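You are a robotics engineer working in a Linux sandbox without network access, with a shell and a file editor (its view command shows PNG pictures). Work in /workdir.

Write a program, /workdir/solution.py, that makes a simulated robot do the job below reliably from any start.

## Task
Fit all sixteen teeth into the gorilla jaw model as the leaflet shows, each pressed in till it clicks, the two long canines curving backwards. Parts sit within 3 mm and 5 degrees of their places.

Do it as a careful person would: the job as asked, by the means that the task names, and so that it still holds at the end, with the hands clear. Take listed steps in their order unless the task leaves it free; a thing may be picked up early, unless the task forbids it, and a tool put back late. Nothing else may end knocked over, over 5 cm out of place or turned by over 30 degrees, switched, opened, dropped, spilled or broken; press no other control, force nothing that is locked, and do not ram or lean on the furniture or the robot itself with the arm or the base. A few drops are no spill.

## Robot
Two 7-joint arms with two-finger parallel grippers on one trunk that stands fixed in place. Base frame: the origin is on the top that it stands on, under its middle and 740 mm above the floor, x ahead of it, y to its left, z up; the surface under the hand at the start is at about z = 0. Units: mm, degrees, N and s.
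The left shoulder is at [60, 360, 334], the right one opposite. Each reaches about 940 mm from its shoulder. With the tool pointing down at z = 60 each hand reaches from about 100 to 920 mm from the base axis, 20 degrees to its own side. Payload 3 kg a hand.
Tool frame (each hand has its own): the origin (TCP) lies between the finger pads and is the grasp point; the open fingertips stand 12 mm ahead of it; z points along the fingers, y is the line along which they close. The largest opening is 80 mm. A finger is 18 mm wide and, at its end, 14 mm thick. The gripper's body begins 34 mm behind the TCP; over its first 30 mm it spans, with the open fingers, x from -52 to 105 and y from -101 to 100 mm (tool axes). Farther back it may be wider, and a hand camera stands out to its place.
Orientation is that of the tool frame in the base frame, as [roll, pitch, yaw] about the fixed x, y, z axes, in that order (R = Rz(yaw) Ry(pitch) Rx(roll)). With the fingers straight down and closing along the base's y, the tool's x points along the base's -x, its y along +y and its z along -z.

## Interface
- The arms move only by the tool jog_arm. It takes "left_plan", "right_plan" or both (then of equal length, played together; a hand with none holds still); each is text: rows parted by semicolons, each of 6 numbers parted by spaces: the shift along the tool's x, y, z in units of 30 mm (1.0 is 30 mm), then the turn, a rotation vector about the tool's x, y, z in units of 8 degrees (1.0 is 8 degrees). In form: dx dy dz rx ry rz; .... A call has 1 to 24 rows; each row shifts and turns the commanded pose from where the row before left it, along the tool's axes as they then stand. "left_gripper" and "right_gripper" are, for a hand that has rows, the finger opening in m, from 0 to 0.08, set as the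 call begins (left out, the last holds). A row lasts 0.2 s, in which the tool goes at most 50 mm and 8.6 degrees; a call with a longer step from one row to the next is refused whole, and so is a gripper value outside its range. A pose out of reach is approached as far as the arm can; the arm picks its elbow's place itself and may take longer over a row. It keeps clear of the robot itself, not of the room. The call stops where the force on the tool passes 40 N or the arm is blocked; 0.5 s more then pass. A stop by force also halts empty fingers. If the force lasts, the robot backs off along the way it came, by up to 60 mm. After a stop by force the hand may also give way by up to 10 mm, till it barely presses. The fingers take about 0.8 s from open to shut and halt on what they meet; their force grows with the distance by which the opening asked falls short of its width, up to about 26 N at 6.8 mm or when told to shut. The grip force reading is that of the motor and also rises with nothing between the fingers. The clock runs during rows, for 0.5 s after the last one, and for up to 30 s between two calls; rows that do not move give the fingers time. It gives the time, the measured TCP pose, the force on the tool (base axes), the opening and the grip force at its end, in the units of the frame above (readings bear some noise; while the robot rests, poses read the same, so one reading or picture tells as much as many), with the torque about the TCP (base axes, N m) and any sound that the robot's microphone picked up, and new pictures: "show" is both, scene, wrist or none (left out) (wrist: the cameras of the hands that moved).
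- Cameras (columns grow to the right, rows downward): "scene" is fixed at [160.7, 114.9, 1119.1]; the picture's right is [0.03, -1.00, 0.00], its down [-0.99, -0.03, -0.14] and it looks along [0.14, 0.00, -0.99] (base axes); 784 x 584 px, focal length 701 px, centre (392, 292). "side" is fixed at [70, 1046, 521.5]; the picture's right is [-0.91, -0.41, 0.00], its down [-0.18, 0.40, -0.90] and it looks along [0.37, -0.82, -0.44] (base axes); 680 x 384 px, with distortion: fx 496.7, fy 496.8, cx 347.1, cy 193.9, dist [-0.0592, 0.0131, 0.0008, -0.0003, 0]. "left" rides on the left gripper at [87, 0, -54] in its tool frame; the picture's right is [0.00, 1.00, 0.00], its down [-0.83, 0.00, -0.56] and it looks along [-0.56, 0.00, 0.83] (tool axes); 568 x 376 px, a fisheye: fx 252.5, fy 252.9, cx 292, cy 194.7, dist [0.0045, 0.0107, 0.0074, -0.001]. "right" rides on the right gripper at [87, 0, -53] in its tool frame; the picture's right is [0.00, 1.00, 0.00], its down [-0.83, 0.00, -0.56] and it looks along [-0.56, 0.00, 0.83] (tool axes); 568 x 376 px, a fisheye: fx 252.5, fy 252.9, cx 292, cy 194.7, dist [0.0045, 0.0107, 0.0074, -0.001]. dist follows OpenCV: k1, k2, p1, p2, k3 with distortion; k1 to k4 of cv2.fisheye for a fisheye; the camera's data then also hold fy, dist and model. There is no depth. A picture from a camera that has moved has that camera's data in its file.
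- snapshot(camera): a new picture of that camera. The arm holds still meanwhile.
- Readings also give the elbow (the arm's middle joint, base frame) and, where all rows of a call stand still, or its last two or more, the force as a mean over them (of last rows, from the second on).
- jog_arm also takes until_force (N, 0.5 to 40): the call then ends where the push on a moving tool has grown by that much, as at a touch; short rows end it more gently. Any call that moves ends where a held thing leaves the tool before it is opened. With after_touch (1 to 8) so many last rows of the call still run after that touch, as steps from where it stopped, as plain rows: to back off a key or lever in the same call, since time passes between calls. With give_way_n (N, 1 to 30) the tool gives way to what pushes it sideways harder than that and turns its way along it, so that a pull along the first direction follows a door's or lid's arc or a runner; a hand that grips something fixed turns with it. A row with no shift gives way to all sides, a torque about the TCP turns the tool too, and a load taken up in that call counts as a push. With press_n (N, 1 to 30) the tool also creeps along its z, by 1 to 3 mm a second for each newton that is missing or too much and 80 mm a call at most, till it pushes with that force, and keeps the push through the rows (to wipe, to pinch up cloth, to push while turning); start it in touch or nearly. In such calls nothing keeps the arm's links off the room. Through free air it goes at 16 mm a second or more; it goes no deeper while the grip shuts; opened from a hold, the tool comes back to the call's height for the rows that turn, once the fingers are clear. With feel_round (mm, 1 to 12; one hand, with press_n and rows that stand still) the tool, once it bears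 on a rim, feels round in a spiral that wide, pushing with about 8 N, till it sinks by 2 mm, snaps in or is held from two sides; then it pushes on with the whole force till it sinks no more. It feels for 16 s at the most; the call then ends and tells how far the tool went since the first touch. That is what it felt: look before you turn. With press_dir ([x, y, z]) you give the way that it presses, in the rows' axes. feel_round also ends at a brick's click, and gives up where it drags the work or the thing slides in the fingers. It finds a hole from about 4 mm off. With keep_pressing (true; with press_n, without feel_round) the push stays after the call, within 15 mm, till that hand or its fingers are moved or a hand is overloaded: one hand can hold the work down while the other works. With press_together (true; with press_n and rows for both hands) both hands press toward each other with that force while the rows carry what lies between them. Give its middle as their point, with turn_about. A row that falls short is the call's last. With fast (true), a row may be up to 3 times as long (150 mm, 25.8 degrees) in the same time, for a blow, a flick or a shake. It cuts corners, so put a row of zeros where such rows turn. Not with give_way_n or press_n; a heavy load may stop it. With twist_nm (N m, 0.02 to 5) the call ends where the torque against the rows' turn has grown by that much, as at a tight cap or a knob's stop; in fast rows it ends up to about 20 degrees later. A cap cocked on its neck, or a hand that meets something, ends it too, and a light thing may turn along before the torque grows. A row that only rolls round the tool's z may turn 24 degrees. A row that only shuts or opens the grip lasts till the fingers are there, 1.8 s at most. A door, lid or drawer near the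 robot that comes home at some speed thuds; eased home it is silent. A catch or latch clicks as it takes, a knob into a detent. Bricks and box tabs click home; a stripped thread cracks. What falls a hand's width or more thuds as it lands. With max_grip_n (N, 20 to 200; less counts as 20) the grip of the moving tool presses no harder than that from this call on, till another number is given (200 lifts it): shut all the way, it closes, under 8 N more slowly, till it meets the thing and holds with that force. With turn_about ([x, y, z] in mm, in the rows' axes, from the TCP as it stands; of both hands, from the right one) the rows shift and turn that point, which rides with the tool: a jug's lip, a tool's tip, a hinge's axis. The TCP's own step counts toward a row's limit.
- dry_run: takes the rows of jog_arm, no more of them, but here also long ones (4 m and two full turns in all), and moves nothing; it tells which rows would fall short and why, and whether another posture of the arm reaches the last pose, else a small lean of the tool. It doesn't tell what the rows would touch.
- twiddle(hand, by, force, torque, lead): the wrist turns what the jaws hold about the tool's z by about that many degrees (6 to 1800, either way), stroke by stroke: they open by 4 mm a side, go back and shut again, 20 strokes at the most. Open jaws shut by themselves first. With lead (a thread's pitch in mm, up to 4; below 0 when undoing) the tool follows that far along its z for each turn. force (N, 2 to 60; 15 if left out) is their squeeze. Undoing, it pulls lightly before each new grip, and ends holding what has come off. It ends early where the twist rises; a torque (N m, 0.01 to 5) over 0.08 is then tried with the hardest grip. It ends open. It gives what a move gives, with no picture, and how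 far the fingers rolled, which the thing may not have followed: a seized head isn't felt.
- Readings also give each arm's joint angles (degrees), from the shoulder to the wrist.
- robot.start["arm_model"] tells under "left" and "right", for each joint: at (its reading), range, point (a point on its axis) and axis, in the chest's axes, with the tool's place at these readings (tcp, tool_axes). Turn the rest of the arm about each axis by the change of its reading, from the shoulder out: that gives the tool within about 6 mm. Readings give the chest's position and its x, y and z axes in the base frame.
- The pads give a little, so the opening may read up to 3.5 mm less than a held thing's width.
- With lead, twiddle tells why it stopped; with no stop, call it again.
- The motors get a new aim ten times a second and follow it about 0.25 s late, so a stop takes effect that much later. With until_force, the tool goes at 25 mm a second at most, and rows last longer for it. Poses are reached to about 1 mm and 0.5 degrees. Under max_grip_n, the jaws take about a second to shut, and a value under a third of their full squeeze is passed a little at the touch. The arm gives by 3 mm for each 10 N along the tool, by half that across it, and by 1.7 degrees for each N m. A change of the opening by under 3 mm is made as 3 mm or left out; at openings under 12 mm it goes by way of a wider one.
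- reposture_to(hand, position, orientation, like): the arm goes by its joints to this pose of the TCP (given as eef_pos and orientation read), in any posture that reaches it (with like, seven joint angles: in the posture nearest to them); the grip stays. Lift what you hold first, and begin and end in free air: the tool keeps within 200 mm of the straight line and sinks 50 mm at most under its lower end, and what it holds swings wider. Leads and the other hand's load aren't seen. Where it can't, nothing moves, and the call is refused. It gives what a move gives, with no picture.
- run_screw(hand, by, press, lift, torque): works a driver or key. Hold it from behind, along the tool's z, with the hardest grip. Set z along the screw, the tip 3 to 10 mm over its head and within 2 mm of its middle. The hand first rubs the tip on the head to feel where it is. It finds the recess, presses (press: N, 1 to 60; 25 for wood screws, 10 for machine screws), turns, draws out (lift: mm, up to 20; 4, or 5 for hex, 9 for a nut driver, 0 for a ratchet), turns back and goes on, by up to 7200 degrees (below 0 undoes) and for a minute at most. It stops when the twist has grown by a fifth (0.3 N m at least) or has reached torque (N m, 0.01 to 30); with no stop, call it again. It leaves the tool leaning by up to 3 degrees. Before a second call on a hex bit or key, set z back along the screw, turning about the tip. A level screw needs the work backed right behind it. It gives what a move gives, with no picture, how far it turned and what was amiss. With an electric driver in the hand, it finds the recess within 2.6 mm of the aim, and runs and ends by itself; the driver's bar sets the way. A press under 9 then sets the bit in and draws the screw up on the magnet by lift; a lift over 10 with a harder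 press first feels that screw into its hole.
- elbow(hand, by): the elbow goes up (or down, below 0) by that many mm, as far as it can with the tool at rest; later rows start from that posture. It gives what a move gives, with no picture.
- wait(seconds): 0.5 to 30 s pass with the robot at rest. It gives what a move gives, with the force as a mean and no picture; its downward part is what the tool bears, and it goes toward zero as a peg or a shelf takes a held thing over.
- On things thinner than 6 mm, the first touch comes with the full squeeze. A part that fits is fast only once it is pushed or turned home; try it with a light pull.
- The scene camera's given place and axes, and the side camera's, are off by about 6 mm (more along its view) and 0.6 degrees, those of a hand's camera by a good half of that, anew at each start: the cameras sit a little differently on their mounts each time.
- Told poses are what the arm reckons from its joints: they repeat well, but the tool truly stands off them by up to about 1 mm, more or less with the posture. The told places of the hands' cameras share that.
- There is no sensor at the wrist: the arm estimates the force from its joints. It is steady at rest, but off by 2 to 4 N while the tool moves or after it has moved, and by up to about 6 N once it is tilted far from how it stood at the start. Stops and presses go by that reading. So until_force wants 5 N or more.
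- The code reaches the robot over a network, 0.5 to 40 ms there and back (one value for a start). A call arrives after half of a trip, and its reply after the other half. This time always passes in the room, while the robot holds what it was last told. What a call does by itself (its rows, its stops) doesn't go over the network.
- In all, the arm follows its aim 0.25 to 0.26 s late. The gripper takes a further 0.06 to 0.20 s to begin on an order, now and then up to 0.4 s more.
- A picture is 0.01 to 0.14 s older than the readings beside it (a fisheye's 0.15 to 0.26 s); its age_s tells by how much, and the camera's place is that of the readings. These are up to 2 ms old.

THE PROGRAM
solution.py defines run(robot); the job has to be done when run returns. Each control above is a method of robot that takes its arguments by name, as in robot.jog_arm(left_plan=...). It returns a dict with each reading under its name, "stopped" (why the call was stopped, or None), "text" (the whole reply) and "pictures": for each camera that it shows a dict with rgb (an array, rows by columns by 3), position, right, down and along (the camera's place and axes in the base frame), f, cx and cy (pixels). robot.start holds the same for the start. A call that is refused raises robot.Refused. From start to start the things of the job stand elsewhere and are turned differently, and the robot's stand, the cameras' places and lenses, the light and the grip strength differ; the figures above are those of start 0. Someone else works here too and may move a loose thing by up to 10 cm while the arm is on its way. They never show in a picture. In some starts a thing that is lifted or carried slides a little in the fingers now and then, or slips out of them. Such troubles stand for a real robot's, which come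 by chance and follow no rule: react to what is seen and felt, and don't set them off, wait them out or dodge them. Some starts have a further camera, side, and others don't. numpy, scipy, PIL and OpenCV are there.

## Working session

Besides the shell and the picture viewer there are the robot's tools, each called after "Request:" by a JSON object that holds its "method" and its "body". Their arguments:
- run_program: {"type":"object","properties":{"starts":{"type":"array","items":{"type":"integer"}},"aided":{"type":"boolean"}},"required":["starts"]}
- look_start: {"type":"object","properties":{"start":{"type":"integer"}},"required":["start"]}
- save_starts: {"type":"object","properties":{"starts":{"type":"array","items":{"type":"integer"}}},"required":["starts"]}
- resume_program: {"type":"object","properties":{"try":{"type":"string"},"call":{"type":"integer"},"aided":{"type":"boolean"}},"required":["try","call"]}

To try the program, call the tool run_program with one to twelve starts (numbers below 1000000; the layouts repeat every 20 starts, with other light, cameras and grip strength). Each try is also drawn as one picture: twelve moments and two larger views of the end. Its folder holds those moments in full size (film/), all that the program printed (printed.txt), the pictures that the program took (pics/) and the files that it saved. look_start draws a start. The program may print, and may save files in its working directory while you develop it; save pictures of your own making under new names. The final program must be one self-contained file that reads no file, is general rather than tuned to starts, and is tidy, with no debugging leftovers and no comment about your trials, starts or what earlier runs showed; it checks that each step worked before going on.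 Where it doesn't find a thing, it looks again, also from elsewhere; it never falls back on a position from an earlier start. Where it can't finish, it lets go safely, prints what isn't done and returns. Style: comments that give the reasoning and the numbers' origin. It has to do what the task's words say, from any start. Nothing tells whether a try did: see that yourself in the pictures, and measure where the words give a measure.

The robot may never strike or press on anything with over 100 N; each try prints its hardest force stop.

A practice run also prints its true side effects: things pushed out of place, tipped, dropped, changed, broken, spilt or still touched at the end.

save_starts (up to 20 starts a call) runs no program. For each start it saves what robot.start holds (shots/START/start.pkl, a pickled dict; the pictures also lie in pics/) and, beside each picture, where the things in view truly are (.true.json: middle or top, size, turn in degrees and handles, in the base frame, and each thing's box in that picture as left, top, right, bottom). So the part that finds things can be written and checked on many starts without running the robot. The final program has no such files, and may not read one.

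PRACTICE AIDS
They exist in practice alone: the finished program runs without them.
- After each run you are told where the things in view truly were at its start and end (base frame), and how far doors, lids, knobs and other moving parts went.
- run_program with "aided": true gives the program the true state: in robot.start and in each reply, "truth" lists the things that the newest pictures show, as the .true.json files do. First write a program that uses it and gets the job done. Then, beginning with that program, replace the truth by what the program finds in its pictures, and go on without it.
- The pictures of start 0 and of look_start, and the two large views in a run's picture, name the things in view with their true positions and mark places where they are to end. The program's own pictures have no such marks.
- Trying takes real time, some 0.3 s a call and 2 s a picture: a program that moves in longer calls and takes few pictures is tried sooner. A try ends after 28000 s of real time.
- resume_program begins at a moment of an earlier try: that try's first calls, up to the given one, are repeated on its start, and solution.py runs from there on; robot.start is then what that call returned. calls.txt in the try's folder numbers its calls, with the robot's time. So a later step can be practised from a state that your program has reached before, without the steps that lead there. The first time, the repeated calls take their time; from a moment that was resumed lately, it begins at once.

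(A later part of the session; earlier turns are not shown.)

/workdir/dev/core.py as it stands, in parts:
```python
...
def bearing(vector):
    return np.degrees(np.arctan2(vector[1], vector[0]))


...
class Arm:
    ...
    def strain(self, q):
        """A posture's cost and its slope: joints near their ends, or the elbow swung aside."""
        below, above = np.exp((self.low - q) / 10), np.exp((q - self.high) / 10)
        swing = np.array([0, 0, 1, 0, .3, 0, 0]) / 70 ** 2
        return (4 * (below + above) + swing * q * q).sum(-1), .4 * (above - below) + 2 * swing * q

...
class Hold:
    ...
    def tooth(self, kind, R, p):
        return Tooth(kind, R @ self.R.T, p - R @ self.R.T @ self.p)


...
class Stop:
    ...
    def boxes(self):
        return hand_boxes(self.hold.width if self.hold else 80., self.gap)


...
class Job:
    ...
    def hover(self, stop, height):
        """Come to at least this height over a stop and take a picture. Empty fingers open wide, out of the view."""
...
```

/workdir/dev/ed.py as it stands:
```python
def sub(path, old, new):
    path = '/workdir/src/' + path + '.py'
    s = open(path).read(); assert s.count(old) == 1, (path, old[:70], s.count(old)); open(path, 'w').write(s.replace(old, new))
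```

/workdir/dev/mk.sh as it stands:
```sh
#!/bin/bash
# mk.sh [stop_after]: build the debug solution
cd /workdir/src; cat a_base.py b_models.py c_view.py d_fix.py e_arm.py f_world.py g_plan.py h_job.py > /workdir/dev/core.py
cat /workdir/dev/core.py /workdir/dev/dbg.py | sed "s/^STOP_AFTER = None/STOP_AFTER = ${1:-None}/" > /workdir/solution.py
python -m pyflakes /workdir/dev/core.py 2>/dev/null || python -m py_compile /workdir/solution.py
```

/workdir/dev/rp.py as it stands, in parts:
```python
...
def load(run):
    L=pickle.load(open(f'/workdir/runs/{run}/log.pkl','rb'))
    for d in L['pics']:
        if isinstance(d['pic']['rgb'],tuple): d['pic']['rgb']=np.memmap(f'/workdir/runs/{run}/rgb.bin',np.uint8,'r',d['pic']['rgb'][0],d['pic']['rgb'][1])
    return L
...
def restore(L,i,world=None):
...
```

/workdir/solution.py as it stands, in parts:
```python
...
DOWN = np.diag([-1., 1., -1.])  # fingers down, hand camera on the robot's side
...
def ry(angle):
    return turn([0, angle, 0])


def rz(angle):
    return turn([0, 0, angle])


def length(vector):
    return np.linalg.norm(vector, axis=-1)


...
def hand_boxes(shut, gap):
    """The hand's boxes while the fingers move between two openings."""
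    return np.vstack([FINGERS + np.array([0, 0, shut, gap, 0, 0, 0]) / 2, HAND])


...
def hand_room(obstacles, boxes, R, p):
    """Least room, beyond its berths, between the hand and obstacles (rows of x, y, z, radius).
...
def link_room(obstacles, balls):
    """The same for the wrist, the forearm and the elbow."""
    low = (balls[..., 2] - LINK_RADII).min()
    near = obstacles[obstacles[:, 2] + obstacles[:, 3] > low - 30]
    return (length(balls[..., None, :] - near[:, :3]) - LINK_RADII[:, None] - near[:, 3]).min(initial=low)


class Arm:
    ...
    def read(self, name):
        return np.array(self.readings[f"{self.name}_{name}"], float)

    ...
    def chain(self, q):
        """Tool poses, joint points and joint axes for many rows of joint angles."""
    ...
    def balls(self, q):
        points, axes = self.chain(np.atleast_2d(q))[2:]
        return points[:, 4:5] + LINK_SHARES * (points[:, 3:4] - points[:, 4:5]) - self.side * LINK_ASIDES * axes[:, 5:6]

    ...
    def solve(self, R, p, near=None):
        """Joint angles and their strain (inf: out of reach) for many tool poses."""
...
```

```bash
cd /workdir && cat dev/probe.py; cat dev/t17.py; cat dev/t12.py
```

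```text
import re, pickle
def run(robot):
    s=robot.start; out=[]; rng=np.random.default_rng(1)
    def probe(name,R0,p0,N,dirs):
        def plan(poses):
            rows=[]; R,p=R0,p0
            for R1,p1 in poses:
                rows.append(np.r_[R.T@(p1-p)/30,turn_of(R.T@R1)/8]); R,p=R1,p1
            return ';'.join(' '.join('%.4f'%v for v in r) for r in rows)
        for _ in range(N):
            lean,d=rng.choice([0,15,30,45,45,60,60]),rng.uniform(*dirs); y,z=rng.uniform(220,420),rng.choice([25,25,75,110,150])
            R=rz(d)@ry(lean)@DOWN
            poses=[(R0,np.array([330,300,150.])),(R,np.array([330,y,150.])),(R,np.array([330.,y,z]))]+[(R,np.array([x,y,z],float)) for x in range(318,70,-12)]
            t=robot.dry_run(**{name+'_plan':plan(poses)})['text']
            m=re.search(r'\(row (\d+): ([^;]*); short by ([\d.]+) mm and ([\d.]+)',t)
            if m and int(m[1])>3: out.append((name,lean,d,poses[int(m[1])-1][1]+(float(m[3]),0,0),m[2],float(m[4])))
    def pose(r,n): return Rotation.from_euler('xyz',r[n+'_orientation'],degrees=True).as_matrix(),np.array(r[n+'_eef_pos'])
    probe('right',*pose(s,'right'),260,(-80,10))
    pickle.dump(out,open('map.pkl','wb'))
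exec(open('/workdir/dev/rp.py').read().split("if __name__")[0])
L=load('021_start16'); job,arm,v=restore(L,len(L['pics'])-1,L['world']); w=job.world; P=job.planner; l,a=job.arms
D=pickle.load(open('/workdir/runs/025_start16/map.pkl','rb')); print(len(D))
import collections; print(collections.Counter(d[4] for d in D))
B=hand_boxes(50,50); names=['f1','f2','f3','body','block','cam1','cam2','stalk','pad','link']
def pts(b): 
    g=grid(*[np.linspace(b[2*i],b[2*i+1],max(2,int((b[2*i+1]-b[2*i])/8)+1)) for i in range(3)]); return np.vstack([g,g*(1,-1,1)])
PT=[pts(b) for b in B]
rows=[]
for name,lean,d,p,why_,ang in D:
    if 'meet' not in why_: continue
    R=rz(d)@ry(lean)@DOWN; best=[]
    for n,g in zip(names,PT):
        X=g@R.T+p; r=np.hypot(X[:,0]-60,X[:,1]-360); i=r.argmin(); best.append((r[i],n,X[i]))
    r,n,X=min(best,key=lambda b:b[0]); q,c=a.solve(R[None],p[None]); bl=a.balls(q)[0]
    rows.append((X[2],r,n,bearing(X-(60,360,0)),why_[-10:],lean,d,p,length(bl[0]-l.shoulder),min(hand_room(np.vstack([w.furniture,P.parked[a]]),B,R,p),link_room(np.vstack([w.furniture,P.parked[a]]),bl))))
pickle.dump(rows,open('/tmp/rows.pkl','wb'))
import matplotlib; matplotlib.use('Agg'); import matplotlib.pyplot as plt
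f,ax=plt.subplots(1,2,figsize=(14,6))
for n in names:
    s=[r for r in rows if r[2]==n]
    if s: ax[0].scatter([r[1] for r in s],[r[0] for r in s],label=n); ax[1].scatter([r[1] for r in s],[r[3] for r in s])
ax[0].legend(); ax[0].grid(); ax[1].grid(); f.savefig('/workdir/v/o.png',dpi=70)
for r in sorted(rows,key=lambda r:-r[-1])[:25]: print('z %.0f r %.0f %s az %.0f %s lean %d dir %.0f'%r[:7],r[7],'wrist %.0f room %.0f'%r[8:])
exec(open('/workdir/dev/rp.py').read().split("if __name__")[0])
# random lying teeth: does the planner get each to a rack?
seed=int(sys.argv[1]); N=int(sys.argv[2]); only=[int(a) for a in sys.argv[3].split(',')] if len(sys.argv)>3 else None
runs=['017_start1','017_start2','018_start3','018_start4','017_start5','017_start6','018_start7','018_start8','018_start9','018_start10','018_start11','018_start12']
cache={}
def case(n):
    rng=np.random.default_rng(1000*seed+n); run=runs[rng.integers(len(runs))]
    if run not in cache:
        L=load(run); cache[run]=dict(L,pics=L['pics'][-1:])
    L=cache[run]; job,arm,v=restore(L,0,L['world']); w=job.world; w.teeth=[]; w.strays=[]
    if length(w.jaw.place([1,0,0]))<length(w.jaw.p): w.jaw.holes=[replace(s,x=-s.x) for s in w.jaw.holes]
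    kind=ORDER[rng.integers(4)]; last=max(i for i,s in enumerate(w.jaw.holes) if s.kind==kind); w.fitted=w.jaw.holes[:last]
    ob=w.obstacles(); tree=cKDTree(ob[:,:3]); poses=[t for t in w.finder.poses if t.kind==kind]
    while True:
        t=poses[rng.integers(len(poses))].moved(np.eye(3),np.array([rng.uniform(170,600),w.jaw.p[1]+rng.uniform(-520,520),0]))
        d,i=tree.query(t.skin()); room=(d-ob[i,3]).min()
        if room>0 and not any(f.covers(t.middle) for f in w.fixtures) and not (t.middle[0]>w.leaflet.p[0] and abs(t.middle[1]-w.leaflet.p[1])<215) and (room<35 or rng.random()<.2): break
    t.trust=1.; w.teeth=[t]; return run,job,kind,t
class Done(Exception): pass
for n in only or range(N):
    run,job,kind,t=case(n); w=job.world; log=[]; t0=time.time(); s0=f'{n} {run[4:]} {kind} {t.middle[:2].round()} t{t.tilt:.0f} h{bearing(t.R[:,2]):.0f}'
    job.approach=lambda stop,plan:stop
    def stand(take,targets): log.append('stand'); raise Done
    def shift(take,targets):
        w.teeth=[]; s=job.planner.best(list(targets(take.hold)),[take.arm]); w.teeth=[replace(s.tooth,failures=take.tooth.failures)]; log.append('shift')
    def drag(s):
        t=s.tooth.moved(np.eye(3),.75*s.way)
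        if t.tilt>135: o=[p for p in w.finder.poses if p.kind==kind][0]; t=replace(o.moved(np.eye(3),t.middle*(1,1,0)),failures=t.failures)
        w.teeth=[t]; log.append('drag%.0f'%angle_between(-s.R[:,2],UP))
    job.stand_up,job.shift,job.drag=stand,shift,drag
    try:
        while job.advance(kind): pass
        print('FAIL',s0,log,w.teeth[0].middle[:2].round(),'%.0fs'%(time.time()-t0),flush=True)
    except Done: print('ok  ',s0,log,'%.0fs'%(time.time()-t0),flush=True)
```

View /workdir/runs/027_start37/film/11_2420s.png

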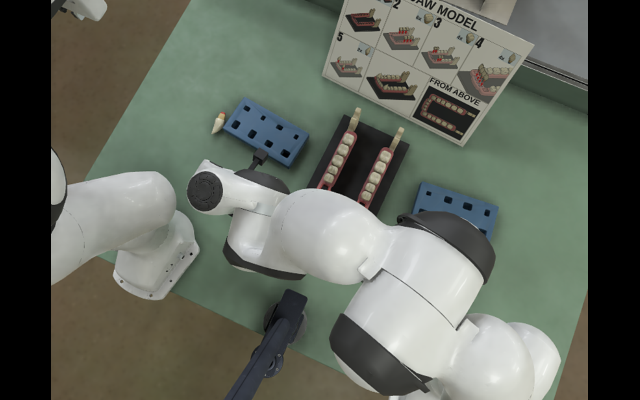

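```bash
cd /workdir && cat > dev/probe2.py <<'E'

import re, pickle
def run(robot):
    s=robot.start
    def pose(r,n): return Rotation.from_euler('xyz',r[n+'_orientation'],degrees=True).as_matrix(),np.array(r[n+'_eef_pos'])
    print(s['text'][-400:])
    R0,p0=pose(s,'right'); print(R0.round(2),p0)
    def rows(d): return ' '.join('%.4f'%v for v in np.r_[R0.T@np.array(d,float)/30,0,0,0])
    for d in [(0,0,40),(0,0,-40),(40,0,0),(0,-40,0),(28,-28,0),(20,-20,30),(10,-10,40),(-20,-20,20)]:
        print(d, robot.dry_run(right_plan=rows(d))['text'][:330])
    r=robot.jog_arm(right_plan=rows((0,0,40))); print(r['text'][-500:]); print(r['right_eef_pos'])
    r=robot.jog_arm(right_plan=rows((14,-14,0))); print(r['text'][-300:]); print(r['right_eef_pos'])
    r=robot.jog_arm(right_plan=rows((0,0,40))); print(r['text'][-300:]); print(r['right_eef_pos'])
E
cp solution.py /tmp/sol_keep.py; cat dev/core.py dev/probe2.py > solution.py
```

```text
(no output)
```

Request:
{"method": "resume_program", "body": {"try": "027_start37", "call": 1091}}

```text
start 37: the program ran to its end; ended at 2166 s after 11 calls; force stops 1, the hardest at 52 N; side effects: jaw incisor0 on the floor; picture: runs/028_start37/film.png
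truly, at the start (base frame, mm): gorilla jaw model middle [407.0, -4.0, 47.0], turned -92.0 degrees; molar tooth middle [312.0, 168.0, 11.0], turned 52.0 degrees; incisor tooth middle [295.0, 293.0, 9.0], turned -96.0 degrees; canine tooth middle [379.0, 370.0, 11.0], turned -145.0 degrees; premolar tooth middle [499.0, 200.0, 10.0], turned -152.0 degrees; molar tooth middle [377.0, 399.0, 12.0], turned -101.0 degrees; incisor tooth middle [380.0, 114.0, 9.0], turned 29.0 degrees; molar tooth middle [345.0, 358.0, 12.0], turned 26.0 degrees; premolar tooth middle [482.0, 267.0, 10.0], turned 4.0 degrees; molar tooth middle [501.0, -302.0, 11.0], turned -41.0 degrees; premolar tooth middle [329.0, -403.0, 10.0], turned 66.0 degrees; incisor tooth middle [327.0, -290.0, 7.0], turned -123.0 degrees; molar tooth middle [252.0, -149.0, 11.0], turned 156.0 degrees; premolar tooth middle [522.0, -211.0, 10.0], turned 123.0 degrees; canine tooth middle [253.0, -199.0, 11.0], turned 120.0 degrees; molar tooth middle [480.0, -134.0, 11.0], turned -5.0 degrees
truly, at the end (base frame, mm): gorilla jaw model middle [407.0, -4.0, 47.0], turned -92.0 degrees; molar tooth middle [457.0, -56.0, 52.0], turned 87.0 degrees; incisor tooth middle [693.0, -679.0, -731.0], turned -57.0 degrees; canine tooth middle [379.0, 370.0, 11.0], turned -144.0 degrees; premolar tooth middle [350.0, 47.0, 53.0], turned -91.0 degrees; molar tooth middle [396.0, -54.0, 52.0], turned 88.0 degrees; incisor tooth middle [308.0, -10.0, 55.0], turned -93.0 degrees; molar tooth middle [427.0, -55.0, 52.0], turned -92.0 degrees; premolar tooth middle [370.0, -53.0, 53.0], turned -92.0 degrees; molar tooth middle [460.0, 44.0, 52.0], turned -91.0 degrees; premolar tooth middle [347.0, -53.0, 53.0], turned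 -92.0 degrees; incisor tooth middle [308.0, 8.0, 55.0], turned 88.0 degrees; molar tooth middle [430.0, 45.0, 52.0], turned -90.0 degrees; premolar tooth middle [373.0, 47.0, 53.0], turned -95.0 degrees; canine tooth middle [253.0, -199.0, 11.0], turned 120.0 degrees; molar tooth middle [551.0, -16.0, 15.0], turned 12.0 degrees
.6, -30.2, 31.1, -73.6]
right_elbow: [130.1, -140.9, 566.0]
right hand out of reach, approached as far as the arm can: row 4 (row 4: the arm would meet the other arm; short by 6.0 mm and 0.0 degrees)
right joints allow a turn about the tool's z of: [120.0, -150.0]
chest position: [0.0, -0.1, 334.2]
chest axes: [[1.0, 0.0, 0.0], [0.0, 1.0, 0.0], [0.0, 0.0, 1.0]]
stops so far: 1, the hardest at 52 N
[[ 0.96 -0.11  0.24]
 [-0.11 -0.99 -0.  ]
 [ 0.24 -0.02 -0.97]] [233.3 206.3  76.1]
(0, 0, 40) right hand would fall short: row 1 (row 1: the arm would meet the other arm; short by 39.0 mm and 0.0 degrees; no clear posture reaches the last pose from here; it does with the tool turned by [14.0, -2.0, 4.0] degrees about the base axes)
(0, 0, -40) every row is in reach
(40, 0, 0) every row is in reach
(0, -40, 0) every row is in reach
(28, -28, 0) every row is in reach
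(20, -20, 30) every row is in reach
(10, -10, 40) every row is in reach
(-20, -20, 20) every row is in reach
.09, 0.08]
right_finger_gap: 0.0
right_gripper_force: 18.4
right_joint angles: [71.1, 29.9, 3.2, 118.7, -30.1, 31.1, -73.7]
right_elbow: [130.0, -142.2, 567.0]
right hand out of reach, approached as far as the arm can: row 1 (row 1: the arm would meet the other arm; short by 39.0 mm and 0.0 degrees)
right joints allow a turn about the tool's z of: [100.0, -20.0]
chest position: [0.0, -0.1, 334.2]
chest axes: [[1.0, 0.0, 0.0], [0.0, 1.0, 0.0], [0.0, 0.0, 1.0]]
stops so far: 1, the hardest at 52 N
[233.3, 206.2, 77.4]
ight_joint angles: [71.5, 28.6, 0.8, 121.3, -29.2, 29.0, -75.7]
right_elbow: [130.2, -147.2, 572.2]
right joints allow a turn about the tool's z of: [230.0, -150.0]
chest position: [0.0, -0.1, 334.2]
chest axes: [[1.0, 0.0, 0.0], [0.0, 1.0, 0.0], [0.0, 0.0, 1.0]]
stops so far: 1, the hardest at 52 N
[247.0, 191.1, 77.1]
ight_joint angles: [70.1, 23.6, 2.8, 122.1, -27.1, 33.2, -78.2]
right_elbow: [125.2, -169.1, 590.9]
right joints allow a turn about the tool's z of: [230.0, -140.0]
chest position: [0.0, -0.1, 334.2]
chest axes: [[1.0, 0.0, 0.0], [0.0, 1.0, 0.0], [0.0, 0.0, 1.0]]
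stops so far: 1, the hardest at 52 N
[247.2, 191.6, 117.1]
```

```bash
cd /workdir && cp /tmp/sol_keep.py solution.py && cat > dev/t21.py <<'E'
exec(open('/workdir/dev/rp.py').read().split("if __name__")[0])
L=load('021_start16'); job,arm,v=restore(L,len(L['pics'])-1,L['world']); w=job.world; P=job.planner; l,a=job.arms
D=pickle.load(open('/workdir/runs/025_start16/map.pkl','rb'))
B=hand_boxes(50,50)
rows=[]
for name,lean,d,p,why_,ang in D:
    if 'other arm' not in why_: continue
    R=rz(d)@ry(lean)@DOWN; q,c=a.solve(R[None],p[None]); bl=a.balls(q)[0]; ob=np.vstack([w.furniture,P.parked[a]])
    rows.append((min(hand_room(ob,B,R,p),link_room(ob,bl)),hand_room(ob,B,R,p),link_room(ob,bl),lean,d,p,length(bl-l.shoulder)[:4],hand_room(np.array([[*l.shoulder,130]]),B,R,p),c[0]))
print(len(rows))
for r in sorted(rows,key=lambda r:-r[0])[:24]: print('%.0f hand %.0f link %.0f lean %d dir %.0f'%r[:5],r[5].round(),r[6].round(),'h130 %.0f c %.1f'%r[7:])
q=np.array([71.1,29.9,3.2,118.7,-30.1,31.1,-73.7]); bl=a.balls(q)[0]; R,p=a.chain(q[None])[:2]; ob=np.vstack([w.furniture,P.parked[a]])
print(p,length(bl-l.shoulder).round(),link_room(ob,bl),hand_room(ob,B,R[0],p[0]),hand_room(np.array([[*l.shoulder,130]]),B,R[0],p[0]))
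E
python dev/t21.py
```

```text
75
20 hand 20 link 45 lean 0 dir -64 [256. 258.  25.] [287. 234. 271. 318.] h130 18 c inf
5 hand 20 link 5 lean 45 dir -69 [266. 367. 150.] [230. 194. 232. 274.] h130 20 c 0.5
2 hand 20 link 2 lean 15 dir -56 [318. 417. 150.] [254. 173. 194. 262.] h130 20 c inf
2 hand 20 link 2 lean 45 dir -76 [288. 385. 150.] [222. 187. 219. 260.] h130 20 c 0.6
2 hand 20 link 2 lean 45 dir -75 [286. 386. 150.] [222. 187. 219. 261.] h130 20 c 0.6
1 hand 11 link 1 lean 45 dir -56 [246. 390. 150.] [230. 186. 223. 269.] h130 20 c 0.4
-1 hand 9 link -1 lean 45 dir -39 [210. 387. 150.] [231. 182. 219. 269.] h130 2 c 0.3
-1 hand 7 link -1 lean 45 dir -35 [114. 227. 110.] [268. 197. 264. 328.] h130 13 c 0.4
-1 hand 7 link -1 lean 45 dir -25 [122. 227. 110.] [271. 198. 263. 327.] h130 17 c 0.3
-2 hand 7 link -2 lean 45 dir -35 [158. 265. 110.] [263. 198. 255. 315.] h130 9 c 0.3
-2 hand 20 link -2 lean 30 dir -64 [294. 345. 150.] [258. 189. 233. 294.] h130 20 c 0.7
-2 hand 6 link -2 lean 45 dir -25 [120. 226. 110.] [270. 197. 262. 326.] h130 17 c 0.3
-2 hand -0 link -2 lean 45 dir -55 [183. 289.  75.] [247. 195. 238. 290.] h130 20 c 0.6
-3 hand -3 link 8 lean 45 dir -42 [110. 236. 150.] [263. 201. 277. 336.] h130 -20 c 0.5
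-3 hand 5 link -3 lean 45 dir -32 [195. 342. 110.] [247. 187. 228. 284.] h130 8 c 0.2
-3 hand 20 link -3 lean 15 dir -57 [313. 388.  75.] [258. 173. 193. 264.] h130 20 c 2.2
-4 hand -4 link -3 lean 45 dir -8 [171. 300. 110.] [257. 188. 229. 290.] h130 1 c 0.2
-4 hand 3 link -4 lean 45 dir -63 [253. 385. 110.] [226. 181. 212. 259.] h130 20 c 0.5
-4 hand 20 link -4 lean 15 dir -59 [320. 380. 150.] [258. 177. 208. 276.] h130 20 c inf
-5 hand -2 link -5 lean 30 dir -26 [222. 384.  25.] [249. 166. 185. 256.] h130 20 c 0.2
-5 hand 2 link -5 lean 45 dir -14 [144. 246. 110.] [267. 194. 251. 316.] h130 13 c 0.2
-5 hand -3 link -5 lean 45 dir -34 [196. 371.  75.] [243. 178. 208. 268.] h130 20 c 0.3
-5 hand -2 link -5 lean 45 dir -66 [253. 410.  75.] [223. 172. 191. 243.] h130 20 c 0.5
-5 hand 8 link -5 lean 30 dir -14 [222. 386. 150.] [233. 167. 196. 255.] h130 -11 c 0.2
[[232.6 206.6  77.8]] [281. 270. 309. 329. 395. 473. 558.] 61.83665758167314 -22.28877463617836 -18.855671535197814
```

```bash
cd /workdir && cat > /tmp/e1.py <<'E'
import sys; sys.path.insert(0,'/workdir/dev')
from ed import sub
sub('g_plan', """            room = link_room(obstacles, balls[:, i]) if strain[i] < 7 else 0
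            if room > 0 and all(hand_room(obstacles, stop.boxes(), stop.R, way) > 0
                                for way in (high[i], (2 * hover[i] + high[i]) / 3)):
""", """            room = link_room(obstacles, balls[:, i]) if strain[i] < 7 else 0
            checks = ((obstacles, high[i]), (obstacles, (2 * hover[i] + high[i]) / 3), (self.parked[arm], hover[i]))
            if room > 0 and all(hand_room(things, stop.boxes(), stop.R, way) > 0 for things, way in checks):
""")
sub('g_plan', """    widest = 31 if tooth.kind == "canine" else 45  # taken by its point, a canine spins out of the fingers
    for yaw, lean in itertools.product(range(0, 360, 10), (0, 15, 30, 45)):  # leaning helps at the ends of the reach
        R = rz(bearing(tooth.R[:, 2]) + yaw) @ ry(lean) @ DOWN
""", """    widest = 31 if tooth.kind == "canine" else 45  # taken by its point, a canine spins out of the fingers
    for yaw, lean in itertools.product(range(0, 360, 10), (0, 15, 30, 45)):  # leaning helps at the ends of the reach
        R = rz(bearing(tooth.R[:, 2]) + yaw) @ ry(lean) @ DOWN
        if tooth.kind == "molar" and abs(R[:, 1] @ tooth.R[:, 2]) > .5:  # it pops out from between cusps and root
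            continue
""")
E
python /tmp/e1.py && bash dev/mk.sh && cat dev/t18.py && python dev/t18.py 027,019,018,017 | tail -30
```

```text
exec(open('/workdir/dev/rp.py').read().split("if __name__")[0])
import re,glob
rows=[]
for run in sorted(sum((glob.glob(f'/workdir/runs/{a}_*') for a in sys.argv[1].split(',')),[])):
    try: L=pickle.load(open(run+'/log.pkl','rb'))
    except Exception: continue
    T=open(run+'/log.txt').read().split('\n== ')[1:]
    for i,b in enumerate(T):
        m=re.search(r'pic (\d+) (\w+)\n(?:  refresh.*\n)*  took (\w+) mid=\[(.*?)\] tilt=(\d+) head=(\S+).*lean=(\d+) slack=(\S+) w=(\S+) .* gap (\S+)',b)
        if not m: continue
        d=L['pics'][int(m[1])]; R=Rotation.from_euler('xyz',d['read'][m[2]+'_orientation'],degrees=True).as_matrix()
        head=float(m[6]); ang=abs((bearing(R[:,1])-head+90)%180-90)
        bad='slip' if 'slipped' in b else 'force' if 'passed its limit' in b else 'miss' if 'fingers missed' in b else ''
        nxt=T[i+1] if i+1<len(T) else ''
        if not bad and b.startswith('shift') and "isn't where" in nxt: bad='(moved)'
        rows.append((b.split()[0],m[3],round(ang),int(m[7]),float(m[9]),float(m[10]),bad,run.split('/')[-1]))
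import collections
for mv in ('stand_up','fit'):
    print(mv,collections.Counter((r[1],r[6]) for r in rows if r[0]==mv))
print([ (r[0],r[1],r[6],r[7]) for r in rows if r[0]!='shift' and r[6]])
for k in ORDER:
    print(k); print('  '+'  '.join('%d/%d w%.0f>%.0f%s'%(r[2],r[3],r[4],r[5],(' '+r[6].upper()+r[7][-2:]) if r[6] else '')+';' for r in sorted((r for r in rows if r[0]=='shift' and r[1]==k),key=lambda r:r[2])))
stand_up Counter({('molar', ''): 190, ('premolar', ''): 128, ('incisor', ''): 123, ('canine', ''): 57, ('molar', 'slip'): 3, ('canine', 'slip'): 3, ('incisor', 'slip'): 1})
fit Counter({('molar', ''): 190, ('premolar', ''): 128, ('incisor', ''): 122, ('canine', ''): 63})
[('stand_up', 'molar', 'slip', '018_start10'), ('stand_up', 'canine', 'slip', '018_start10'), ('stand_up', 'molar', 'slip', '019_start16'), ('stand_up', 'incisor', 'slip', '019_start32'), ('stand_up', 'canine', 'slip', '019_start32'), ('stand_up', 'canine', 'slip', '027_start27'), ('stand_up', 'molar', 'slip', '027_start37')]
molar
  0/15 w36>34;  1/0 w32>31;  1/0 w36>34;  4/0 w32>31 FORCE37;  9/0 w37>36;  9/0 w37>36;  9/0 w32>31;  10/0 w37>35;  10/45 w37>36;  10/0 w37>35;  10/0 w37>35;  10/45 w37>36;  10/15 w37>36 SLIP40;  11/0 w37>35;  11/0 w37>36;  13/0 w37>36;  18/0 w38>36;  18/0 w35>28 SLIP16;  18/0 w32>30;  19/0 w38>36;  19/30 w35>33 (MOVED)36;  20/0 w38>36;  20/30 w38>36;  20/0 w38>36;  20/15 w35>31;  20/15 w38>36;  20/15 w38>36;  20/15 w35>32 SLIP48;  20/30 w35>32 FORCE48;  22/0 w37>36;  29/15 w37>34;  30/0 w37>35;  38/0 w35>34;  39/0 w35>34;  39/0 w35>33;  40/0 w35>34;  40/0 w35>33;  40/30 w35>34;  41/0 w35>34;  41/30 w31>26;  50/30 w30>29;  50/15 w33>30;  50/45 w33>32 SLIP27;  69/0 w28>26;  69/0 w31>29;  69/15 w30>29;  69/0 w30>28;  69/0 w28>26;  70/30 w28>26;  70/0 w30>29;  70/0 w28>26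;  70/0 w28>26;  70/0 w30>29;  70/30 w31>29;  70/15 w30>29;  70/15 w28>27;  70/30 w28>26;  70/0 w30>29;  70/15 w30>28;  70/15 w30>28;  70/15 w28>26;  71/30 w28>26;  71/30 w28>26;  71/30 w28>26;  71/15 w28>27;  71/0 w30>29;  71/15 w31>29;  71/0 w31>29;  72/30 w28>26;  73/0 w31>29;  73/15 w30>29;  78/0 w30>28;  79/30 w30>28;  79/0 w30>28;  79/30 w30>28;  79/45 w27>25;  80/0 w27>25;  80/30 w30>28;  80/45 w27>25;  80/45 w27>25;  84/0 w27>25;  89/0 w26>25;  89/0 w26>25;  89/0 w29>28;  89/0 w26>25;  89/0 w26>25;  89/0 w26>25;  90/0 w29>28;  90/0 w26>25;  90/30 w26>25;  90/45 w29>27;  90/15 w29>28;  90/15 w29>28;  90/0 w26>25;  90/15 w29>28;  90/15 w26>25;  90/0 w26>25;  90/15 w29>28;  90/30 w27>25;  90/0 w26>25;
premolar
  0/0 w36>35;  1/0 w36>35;  9/30 w37>35;  9/0 w37>36;  10/15 w37>36;  10/0 w37>36;  11/30 w37>36;  11/0 w37>36;  11/15 w37>36;  11/15 w37>36;  11/15 w37>36;  20/0 w37>36;  20/15 w37>36;  20/15 w20>20;  20/15 w37>36;  21/0 w37>36;  30/45 w30>24;  33/0 w36>34;  40/30 w26>25;  40/30 w26>24;  50/30 w26>24;  50/30 w26>24;  51/30 w26>24;  51/30 w26>24;  59/15 w26>24;  59/15 w26>24;  60/0 w26>24;  60/15 w26>24;  60/15 w26>24;  60/15 w26>24;  60/15 w26>24;  60/15 w26>24;  61/15 w26>24;  61/15 w26>24;  69/30 w25>23;  70/30 w25>22;  70/0 w25>23;  70/0 w25>23;  70/0 w25>23;  70/30 w25>22;  70/0 w25>23;  70/30 w25>22;  70/45 w25>23;  70/30 w25>22;  70/15 w25>23;  70/45 w25>23;  70/30 w25>24;  71/30 w25>23;  71/0 w25>23;  79/15 w24>22;  80/0 w24>22;  80/0 w24>22;  80/0 w24>22;  80/0 w24>22;  80/0 w24>22;  80/0 w24>22;  80/30 w24>22;  89/30 w23>21;  89/0 w23>22;  89/0 w23>22;  89/0 w23>22;  89/0 w23>22;  89/15 w23>22;  89/15 w23>21;  89/0 w23>22;  90/0 w23>22;  90/0 w23>22;  90/0 w23>22;  90/30 w23>22;  90/0 w23>22;  90/0 w23>22;  90/0 w23>22;  90/30 w23>22;  90/15 w23>22;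  90/0 w23>22;  90/0 w23>22;  90/0 w23>22;  90/0 w23>22;
incisor
  0/0 w40>39;  0/0 w40>39;  0/0 w40>39;  0/0 w40>39;  0/45 w40>39;  0/0 w40>39;  0/45 w39>38;  1/0 w40>39;  1/0 w40>39;  1/0 w40>39;  1/0 w40>39;  1/30 w40>38;  1/0 w40>39;  2/0 w40>39 SLIP43;  9/30 w24>22;  10/15 w40>38;  10/0 w40>38;  11/0 w40>39;  18/30 w24>23;  19/30 w24>22;  19/30 w24>23;  19/15 w38>37;  20/0 w40>39;  20/30 w24>23;  20/30 w38>37;  20/0 w40>39;  20/15 w38>37;  20/30 w24>22;  20/15 w40>39;  20/30 w24>23;  20/0 w40>39;  21/0 w39>37;  21/30 w40>39;  40/0 w27>25;  62/15 w19>17;  70/30 w18>17;  70/30 w18>16;  71/30 w18>16;  71/30 w18>16;  79/0 w18>16;  79/0 w18>16;  80/0 w11>10;  80/15 w16>13;  80/0 w18>16;  80/15 w18>16;  82/0 w18>16;  88/30 w17>15;  88/30 w16>14;  89/30 w17>15;  89/0 w16>14;  89/0 w17>15;  89/30 w15>13;  89/0 w16>14;  89/30 w16>14;  89/45 w16>14;  89/0 w17>15;  89/0 w16>15;  89/30 w16>15;  89/15 w16>14;  89/0 w17>16;  89/15 w16>14;  89/15 w17>15;  89/15 w16>14;  89/30 w15>14;  89/15 w15>13;  89/0 w17>15;  90/0 w17>16;  90/0 w16>15;  90/0 w16>14;  90/0 w17>16;  90/30 w16>14;  90/30 w15>14;  90/0 w17>15;  90/15 w16>14;  90/15 w17>16;  90/0 w17>16;  90/15 w15>13;  90/0 w17>15;  90/0 w16>14;  90/0 w17>15;  90/0 w17>16;  90/30 w16>14;  90/45 w16>15;  90/30 w16>14;  90/15 w17>15;  90/0 w17>15;  90/15 w16>15 SLIP37;  90/15 w15>13;  90/15 w16>14;  90/0 w17>15;  90/0 w17>15;  90/0 w17>15;  90/0 w17>16;
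canine
  11/30 w58>38 (MOVED)t3;  19/30 w43>24;  20/30 w52>25;  50/45 w29>26;  60/30 w29>26;  60/0 w29>27;  60/45 w28>25;  60/15 w29>26;  60/45 w28>26;  60/0 w29>27;  70/0 w28>26;  70/15 w27>26;  70/15 w27>26;  70/15 w28>26;  71/0 w27>26;  79/0 w27>25;  80/30 w26>25;  80/0 w18>17;  80/45 w27>26;  80/0 w18>17;  85/0 w26>25;  87/15 w26>24;  88/0 w26>25;  89/0 w26>25;  89/0 w26>25;  89/30 w26>25;  89/0 w26>25;  89/15 w26>25;  89/15 w24>23 SLIP27;  89/0 w26>25;  89/15 w26>25;  90/0 w26>25;  90/30 w26>25;  90/0 w26>25;  90/0 w26>25;  90/0 w26>25;  90/30 w26>25;  90/0 w26>25;  90/0 w26>25;  90/30 w26>25;  90/0 w26>25;  90/0 w26>25;  90/30 w26>24;  90/0 w26>25;  90/0 w26>25;  90/30 w26>25;  90/0 w26>25;  90/0 w26>25;
```

```bash
cd /workdir && cat src/b_models.py src/d_fix.py
```

```text
# ---------------------------------------------------------------- the parts

# All sizes in this section are the parts' own, measured with the hand cameras.

ORDER = ("molar", "premolar", "incisor", "canine")  # the leaflet's steps 2 to 5


def ring(z, half_x, half_y, y=0., x=0., power=2., count=24):
    """A level cross-section; a higher power makes it more square."""
    angle = np.arange(count) * 2 * np.pi / count
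    c, s = np.cos(angle), np.sin(angle)
    radius = (abs(c) ** power + abs(s) ** power) ** (-1 / power)
    return np.c_[x + half_x * radius * c, y + half_y * radius * s, np.full(count, z)]


class Shape:
    """A kind of tooth as convex pieces; origin at the neck, z up the crown.

    root, crown and cusp are rows of z, half x, half y and offset y, x. The root's
    last span has the kind's colour. rests are the (tilt, roll) in which it comes
    to lie, socket the half size of its socket, waist the z where the crown is
    widest and so where the pads belong.
    """

    def __init__(self, tip, root, crown, power, rests, socket, waist, cusp=(), bent=False):
        self.tip, self.rests, self.socket, self.waist = tip, rests, np.array(socket), waist
        self.half = np.max([row[1:3] for row in crown], 0)
        self.depth = -root[-1][0]
        root = [ring(*row, power=5.2) for row in root]
        crown = [ring(*row, power=power) for row in crown]
        pieces = [(tip, root[2:]), ("root", root[:3]), ("under", crown[:1])]
        if bent:
            pieces += [("ivory", crown[:4])] + [("ivory", crown[i:i + 2]) for i in range(3, len(crown) - 1)]
        else:
            pieces.append(("ivory", crown))
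        if cusp:
            one = np.vstack([ring(*row, count=12) for row in cusp])
            pieces += [("ivory", [one * (sx, sy, 1)]) for sx in (-1, 1) for sy in ((-1, 1) if cusp[0][3] else (1,))]
        self.colours = [colour for colour, _ in pieces]
        self.vertices = np.vstack([np.vstack(rings) for _, rings in pieces])
        self.starts = np.cumsum([0] + [len(np.vstack(rings)) for _, rings in pieces])
        # Half a turn about z changes nothing, save on the bent canine.
        self.flips = (0,) if bent else (0, 180)
        # The skin at about 3 mm, for keeping clear of it.
        rings = np.array(root[::-1] + crown)
        skin = np.vstack([self.vertices, ((rings[1:] + rings[:-1]) / 2).reshape(-1, 3)])
        self.skin = skin[np.unique(np.round(skin / 3), axis=0, return_index=True)[1]]


SHAPES = {
    "molar": Shape(
        "yellow", [(0, 8, 10.5), (-6.9, 8, 10.5), (-12, 6.4, 8.2), (-16.5, 4.4, 5.5)],
        [(0, 11.8, 13.1), (3, 13, 14.4), (9, 13, 14.5), (13, 12.3, 13.5)], 3.4,
        [(69.5, 0), (65.5, 90), (73, 45), (73, 135), (180, 0)], (8.3, 10.8), 6.5,
        cusp=[(10, 6.1, 6.7, 6.9, 6.4), (14, 5.4, 6.1, 6.9, 6.4), (16.4, 3, 2.7, 6.9, 6.4), (17.2, .6, .6, 6.9, 6.4)]),
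    "premolar": Shape(
        "green", [(0, 7.5, 5.4), (-7, 7.5, 5.4), (-12, 5.8, 4.3), (-16.8, 3.8, 2.9)],
        [(0, 10.3, 9.5), (3, 11.4, 10.1), (9, 11.5, 10.3), (13.5, 11, 8.9)], 3.7,
        [(78, 0), (80, 90)], (7.8, 5.8), 6.5,
        cusp=[(11, 5.7, 9.8, 0, 5.9), (16, 4, 5.8, 0, 5.9), (18.5, 1.8, 2.3, 0, 5.9), (19.5, .4, .4, 0, 5.9)]),
    "incisor": Shape(
        "blue", [(0, 4.5, 5.4), (-6.8, 4.5, 5.4), (-12, 3.5, 4.2), (-16.9, 2.4, 2.8)],
        [(0, 7.2, 7.9), (3, 7.5, 8.5), (8.9, 7.9, 8.4), (11, 8, 7.4), (19, 8.1, 3.3), (22.4, 7.7, 1.2)], 3.3,
        [(94, 0), (86, 90)], (4.8, 5.8), 6),
    "canine": Shape(
        "red", [(0, 7.2, 8.9), (-7, 7.2, 8.9), (-16, 5.8, 6.9), (-20.8, 3.6, 4.7)],
        [(0, 11.4, 12.3), (4, 12, 13), (10.8, 11.7, 12.8, .1), (15, 10.8, 11.8, .5), (22, 8.9, 9.9, 1.8),
         (29, 6.9, 7.7, 4), (36, 4.5, 5, 7.1), (41, 1.9, 2.4, 9.8), (42.9, .7, .5, 10.7)], 3.0,
        [(96, 90), (96, 270), (105, 0)], (7.8, 9.3), 6.5, bent=True),
}


@dataclass(eq=False)
class Tooth:
    kind: str
    R: np.ndarray
    p: np.ndarray
    floor: float = 0.   # height of what it lies on
    trust: float = 0.   # how good the picture was that gave this pose; about 1 from 25 cm
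    failures: int = 0

    @property
    def shape(self):
        return SHAPES[self.kind]

    @property
    def middle(self):
        return self.p + self.shape.waist * self.R[:, 2]

    @property
    def tilt(self):
        return angle_between(self.R[:, 2], UP)

    def skin(self):
        return self.shape.skin @ self.R.T + self.p

    def solid(self, margin):
        """A pose and, in its frame, a box round the crown and one round the root."""
        vertices = self.shape.vertices
        parts = vertices[vertices[:, 2] >= 0], vertices[vertices[:, 2] < 0]
        boxes = np.array([[part.min(0) - margin, part.max(0) + margin] for part in parts])
        boxes[1, 1, 2] = 0
        return self.R, self.p, boxes

    def moved(self, R, p):
        return replace(self, R=R @ self.R, p=R @ self.p + p)

    def turned(self, R, about):
        return self.moved(R, about - R @ about)


@dataclass(eq=False)
class Hole:
    """A socket or a rack hole: its place on the top, and the turn of a tooth in it."""
    kind: str
    x: float
    y: float
    yaw: float = 0.


@dataclass(eq=False)
class Fixture:
    """The jaw or a rack: something with holes that stands flat on the table."""
    yaw: float
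    p: np.ndarray
    holes: list

    def place(self, points):
        return np.asarray(points, float) @ rz(self.yaw).T + self.p

    def local(self, points):
        return (points - self.p) @ rz(self.yaw)

    def covers(self, point, margin=0.):
        return (abs(self.local(point)[..., :2]) < self.HALF + margin).all(-1)

    def seated(self, hole, flip=0):
        """The tooth as it stands when it is all the way in."""
        return Tooth(hole.kind, rz(self.yaw + hole.yaw + flip), self.place([hole.x, hole.y, self.SEAT]))


class Rack(Fixture):
    HALF, TOP, SEAT = np.array([99, 51]), 27.7, 28.
    PLAY = .65  # its holes are this much wider than the sockets, each side
    PLACES = grid([-75, -25, 25, 75], [-26, 26])
    BLOCKS = np.array([[[-99, -51, 0], [99, 51, TOP]]])


class Jaw(Fixture):
    """Origin under the middle of the black plate, y towards the rami (backwards)."""
    HALF, PLATE, TOP, SEAT = np.array([95, 130]), 10., 49.5, 51.6
    PLAY = 0.
    BLOCKS = np.array([[[-95, -130, 0], [95, 130, PLATE]],
                       [[-66, -101, 22], [-34, 76, TOP]], [[34, -101, 22], [66, 76, TOP]],  # gums
                       [[-42, -113, 22], [42, -84, TOP]],
                       [[-65, 72, PLATE], [-46, 127, 94]], [[46, 72, PLATE], [65, 127, 94]]])  # rami
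    # Back to front, and the incisors from one end: then one side of each socket is still free.
    SOCKETS = ([Hole("molar", x, y) for y in (52, 21.5, -9.1) for x in (-50, 50)]
               + [Hole("premolar", x, y) for y in (-35.6, -58.1) for x in (-50, 50)]
               + [Hole("incisor", x, y) for x, y in ((-27, -97.2), (-9, -99.2), (9, -99.2), (27, -97.2))]
               + [Hole("canine", x, -84.1) for x in (-50, 50)])


# ---------------------------------------------------------------- finding the jaw, the racks and the leaflet

class Leaflet(Fixture):
    """An A3 board on a stand. Origin in the middle of its foot; it leans back along x by 30 degrees or a little more."""
    HALF, DEPTH = np.array([0, 215]), 215.
    SKIN = np.vstack([grid(np.linspace(0, 300, 31), np.linspace(-215, 215, 44)) @ [[.5, 0, .866], [0, 1, 0]],
                      [(x, y, z) for x, y, z in grid(np.arange(20, DEPTH, 15), [-215, 215], np.arange(0, 260, 15))
                       if z < 1.73 * x]])


def inside(xy, low, high, margin=0):
    return ((xy > np.array(low)[:2] - margin) & (xy < np.array(high)[:2] + margin)).all(-1)


def stencils(sort):
    """What to expect from above: rows of height, materials, and weights for points round the origin."""
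    def solid(blocks, rim):
        return lambda xy: (2 * np.any([inside(xy, *b) for b in blocks], 0)
                           - 1. * np.any([inside(xy, *b, rim) for b in blocks], 0))

    if sort is Rack:
        top = solid(Rack.BLOCKS, 15)
        return [(Rack.TOP, ["rack"], lambda xy: top(xy) - 4 * (abs(xy[..., None, :] - Rack.PLACES).max(-1) < 6).any(-1))]
    if sort is Jaw:
        gums, sockets = solid(Jaw.BLOCKS[1:4], 12), np.array([(hole.x, hole.y) for hole in Jaw.SOCKETS])
        return [(Jaw.TOP, ["gum", "ivory"], lambda xy: gums(xy) * (abs(xy[..., None, :] - sockets).max(-1) > 10).all(-1)),
                (Jaw.PLATE, ["dark"], lambda xy: .5 * solid(Jaw.BLOCKS[:1], 15)(xy) * ~inside(xy, (-70, -115), (70, 130)))]
    return [(0, ["grey", "ivory", "dark", "root", "gum"],
             lambda xy: 2 * inside(xy, (0, -212), (80, 212)) - 1. * inside(xy, (-40, -260), (80, 260)))]


def search(view, sort, centre, reach, yaws, cell):
    """Slide a fixture's stencils over the picture: its yaw, place and the share of a perfect match."""
    size = int((length(sort.HALF) + (60 if sort is Leaflet else 15)) / cell)
    near = np.dstack(np.meshgrid(*[np.arange(-size, size + 1) * cell] * 2))
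    far = np.dstack(np.meshgrid(*[np.arange(-size - int(r / cell), size + int(r / cell) + 1) * cell + c
                                  for r, c in zip(reach, centre)]))
    layers = []
    for height, names, weights in stencils(sort):
        points = np.dstack([far, np.full(far.shape[:2], height)])
        shown = sample(sum(view.shows[name] for name in names), view.project(points))
        layers.append((np.float32((2 * shown - 1) * view.frames(points)), np.float32(weights(near))))
    perfect, best = sum(abs(stencil).sum() for _, stencil in layers), (-np.inf,)
    for yaw in yaws:
        spin = cv2.getRotationMatrix2D((size, size), -float(yaw), 1)
        score = sum(cv2.matchTemplate(image, cv2.warpAffine(stencil, spin, stencil.shape), cv2.TM_CCORR)
                    for image, stencil in layers)
        row, column = np.unravel_index(score.argmax(), score.shape)
        best = max(best, (score.max() / perfect, yaw, *far[row + size, column + size]))
    return best[1], np.array([best[2], best[3], 0]), best[0]


def border(x, y, half, z, count, share):
    """Points on the straight middles of a rectangle's sides, and their outward normals."""
    normals = np.repeat([[1., 0, 0], [-1, 0, 0], [0, 1, 0], [0, -1, 0]], count, 0)
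    along = np.tile(np.linspace(-share, share, count), 4)[:, None] * abs(normals[:, [1, 0, 2]])
    return (normals + along) * np.r_[half, 0] + (x, y, z), normals


def hole_border(fixture, hole):
    half = SHAPES[hole.kind].socket + fixture.PLAY
    return border(hole.x, hole.y, half[::-1] if hole.yaw else half, fixture.TOP, 3, .5)


def scan_border(view, fixture, points, normals, mix, reach, solids, far_only=False):
    """The visible ones of these border points, their normals in the picture, and the steps across them.

    mix is the blend of red, green and blue that rises outwards there.
    """
    placed, outward = fixture.place(points), normals @ rz(fixture.yaw).T
    uv = view.project(placed)
    across = unit(view.project(placed + .1 * np.cross(UP, outward)) - uv)[:, ::-1] * (1, -1)
    scale = ((view.project(placed + .1 * outward) - uv) * across).sum(1) / .1
    seen = view.frames(placed) & (abs(scale) > .6) & ~blocked(view.p, placed + UP, solids + view.hand)
    if far_only:  # a near edge borders on its own side wall and hardly shows
        seen &= ((view.p - placed) * outward).sum(1) < 0
    across = (across * np.sign(scale)[:, None])[seen]
    if not seen.any():
        return points[seen], across, np.zeros((0, 8 * reach + 25))
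    return points[seen], across, steps_in(view.scan(view.rgb, uv[seen], across, reach) @ np.float32(mix))


def fixture_edges(view, fixture, holes, reach, solids):
    """Points on a fixture's rims, their normals, the way to the picture's edge, and if there is one."""
    rack = isinstance(fixture, Rack)
    found = [scan_border(view, fixture, *border(0, 0, fixture.HALF - .3, fixture.BLOCKS[0, 1, 2], 14, .9),
                         (.5, .5, -1) if rack else (0, 1, 0), reach, solids, far_only=True)]
    if holes:
        rims = map(np.vstack, zip(*[hole_border(fixture, hole) for hole in holes]))
        found.append(scan_border(view, fixture, *rims, (0, .5, .5) if rack else (1, 0, 0), reach, solids))
    points, normals, strength = map(np.concatenate, zip(*found))
    off, strength = peaks(strength, np.ones_like(strength))
    return fixture.place(points), normals, off, strength > 3


def read_holes(view, rack):
    """Each hole of a rack is made for one kind of tooth, lengthwise or across: tell them by their size."""
    holes, radii = [], np.arange(2, 16, .25)
    starts, outward = border(0, 0, np.zeros(2), Rack.TOP, 1, 0)
    lines = starts[:, None, None] + outward[:, None, None] * radii[:, None] + np.cross(outward, UP)[
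        :, None, None] * np.array([-2, 0, 2])[:, None, None]
    for x, y in Rack.PLACES:
        points = rack.place(lines + (x, y, 0)).reshape(12, -1, 3)
        uv = view.project(points)
        if (not view.frames(points).all() or blocked(view.p, points[:, -1], view.hand).any()
                or sample(view.shows["ivory"], uv).mean() > .1):
            continue  # out of the picture, or a tooth stands in it
        rise = steps_in(sample(view.rgb[..., 2], uv).reshape(4, 3, -1).mean(1))
        half = radii[rise.argmax(1)].reshape(2, 2).mean(1) - Rack.PLAY + .5  # the lit rim makes them look smaller
        holes.append(min((Hole(kind, x, y, yaw) for kind in ORDER for yaw in (0, 90)),
                         key=lambda hole: length(SHAPES[hole.kind].socket - (half[::-1] if hole.yaw else half))))
    return holes


def adjust(views, fixtures, solids, mount=None, loose=20., reaches=(6, 4, 3, 2, 2)):
    """Move fixtures till their rims lie on the pictures' edges; given a mount, refine that too.

    fixtures pairs each with its empty holes; loose is how far they may be off. Returns
    the mount and, for each fixture, how many rim points were looked at and how many met.
    """
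    first = np.array([[*f.p, f.yaw] for f, _ in fixtures]).ravel()
    count, calibrate = len(first), mount is not None
    # Unknowns: x, y, z and yaw of each fixture, the mount, and for each view the arm's
    # error of about half a mm. The mount's spread is the stated one; a fixture's height is
    # known, but the arm's idea of it is not.
    spread = np.r_[np.tile([loose, loose, .3 if calibrate else .7, loose / 3], len(fixtures)),
                   np.array([4, 4, 4, .5, .5, .5]) if calibrate else np.full(6, 1e-3),
                   np.tile([.5, .5, .5, .06, .06, .06] if calibrate else np.full(6, 1e-3), len(views))]
    state = np.zeros(len(spread))
    state[2:count:4] = first[2::4]
    state[count:count + 6] = mount if calibrate else 0
    for reach in reaches:
        H, g, met = np.diag(spread ** -2.), -state / spread ** 2, np.zeros((len(fixtures), 2))
        for (j, view), (i, (fixture, holes)) in itertools.product(enumerate(views), enumerate(fixtures)):
            own = slice(count + 6 * j + 6, count + 6 * j + 12)
            if calibrate:
                view.remount(state[count:count + 6] + state[own])
            points, normals, off, found = fixture_edges(view, fixture, holes, reach, solids())
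            slopes, J = view.slopes(points, normals), np.zeros((len(points), len(state)))
            J[:, 4 * i:4 * i + 4] = np.c_[slopes, np.radians(np.cross(points - fixture.p, slopes)[:, 2])]
            J[:, count:count + 6] = J[:, own] = -np.c_[slopes @ view.R,
                                                       np.radians(np.cross(points - view.p, slopes)) @ view.R]
            weight = found * edge_weight(off, reach) / 3  # the three points of a side err alike
            H += J.T @ (J * weight[:, None])
            g += J.T @ (weight * off)
            met[i] += len(off), (found & (abs(off) < 1)).sum()
        change = np.linalg.solve(H, g)
        state += change
        for (fixture, _), step in zip(fixtures, change[:count].reshape(-1, 4)):
            fixture.p, fixture.yaw = fixture.p + step[:3], fixture.yaw + step[3]
    return state[count:count + 6], met
```

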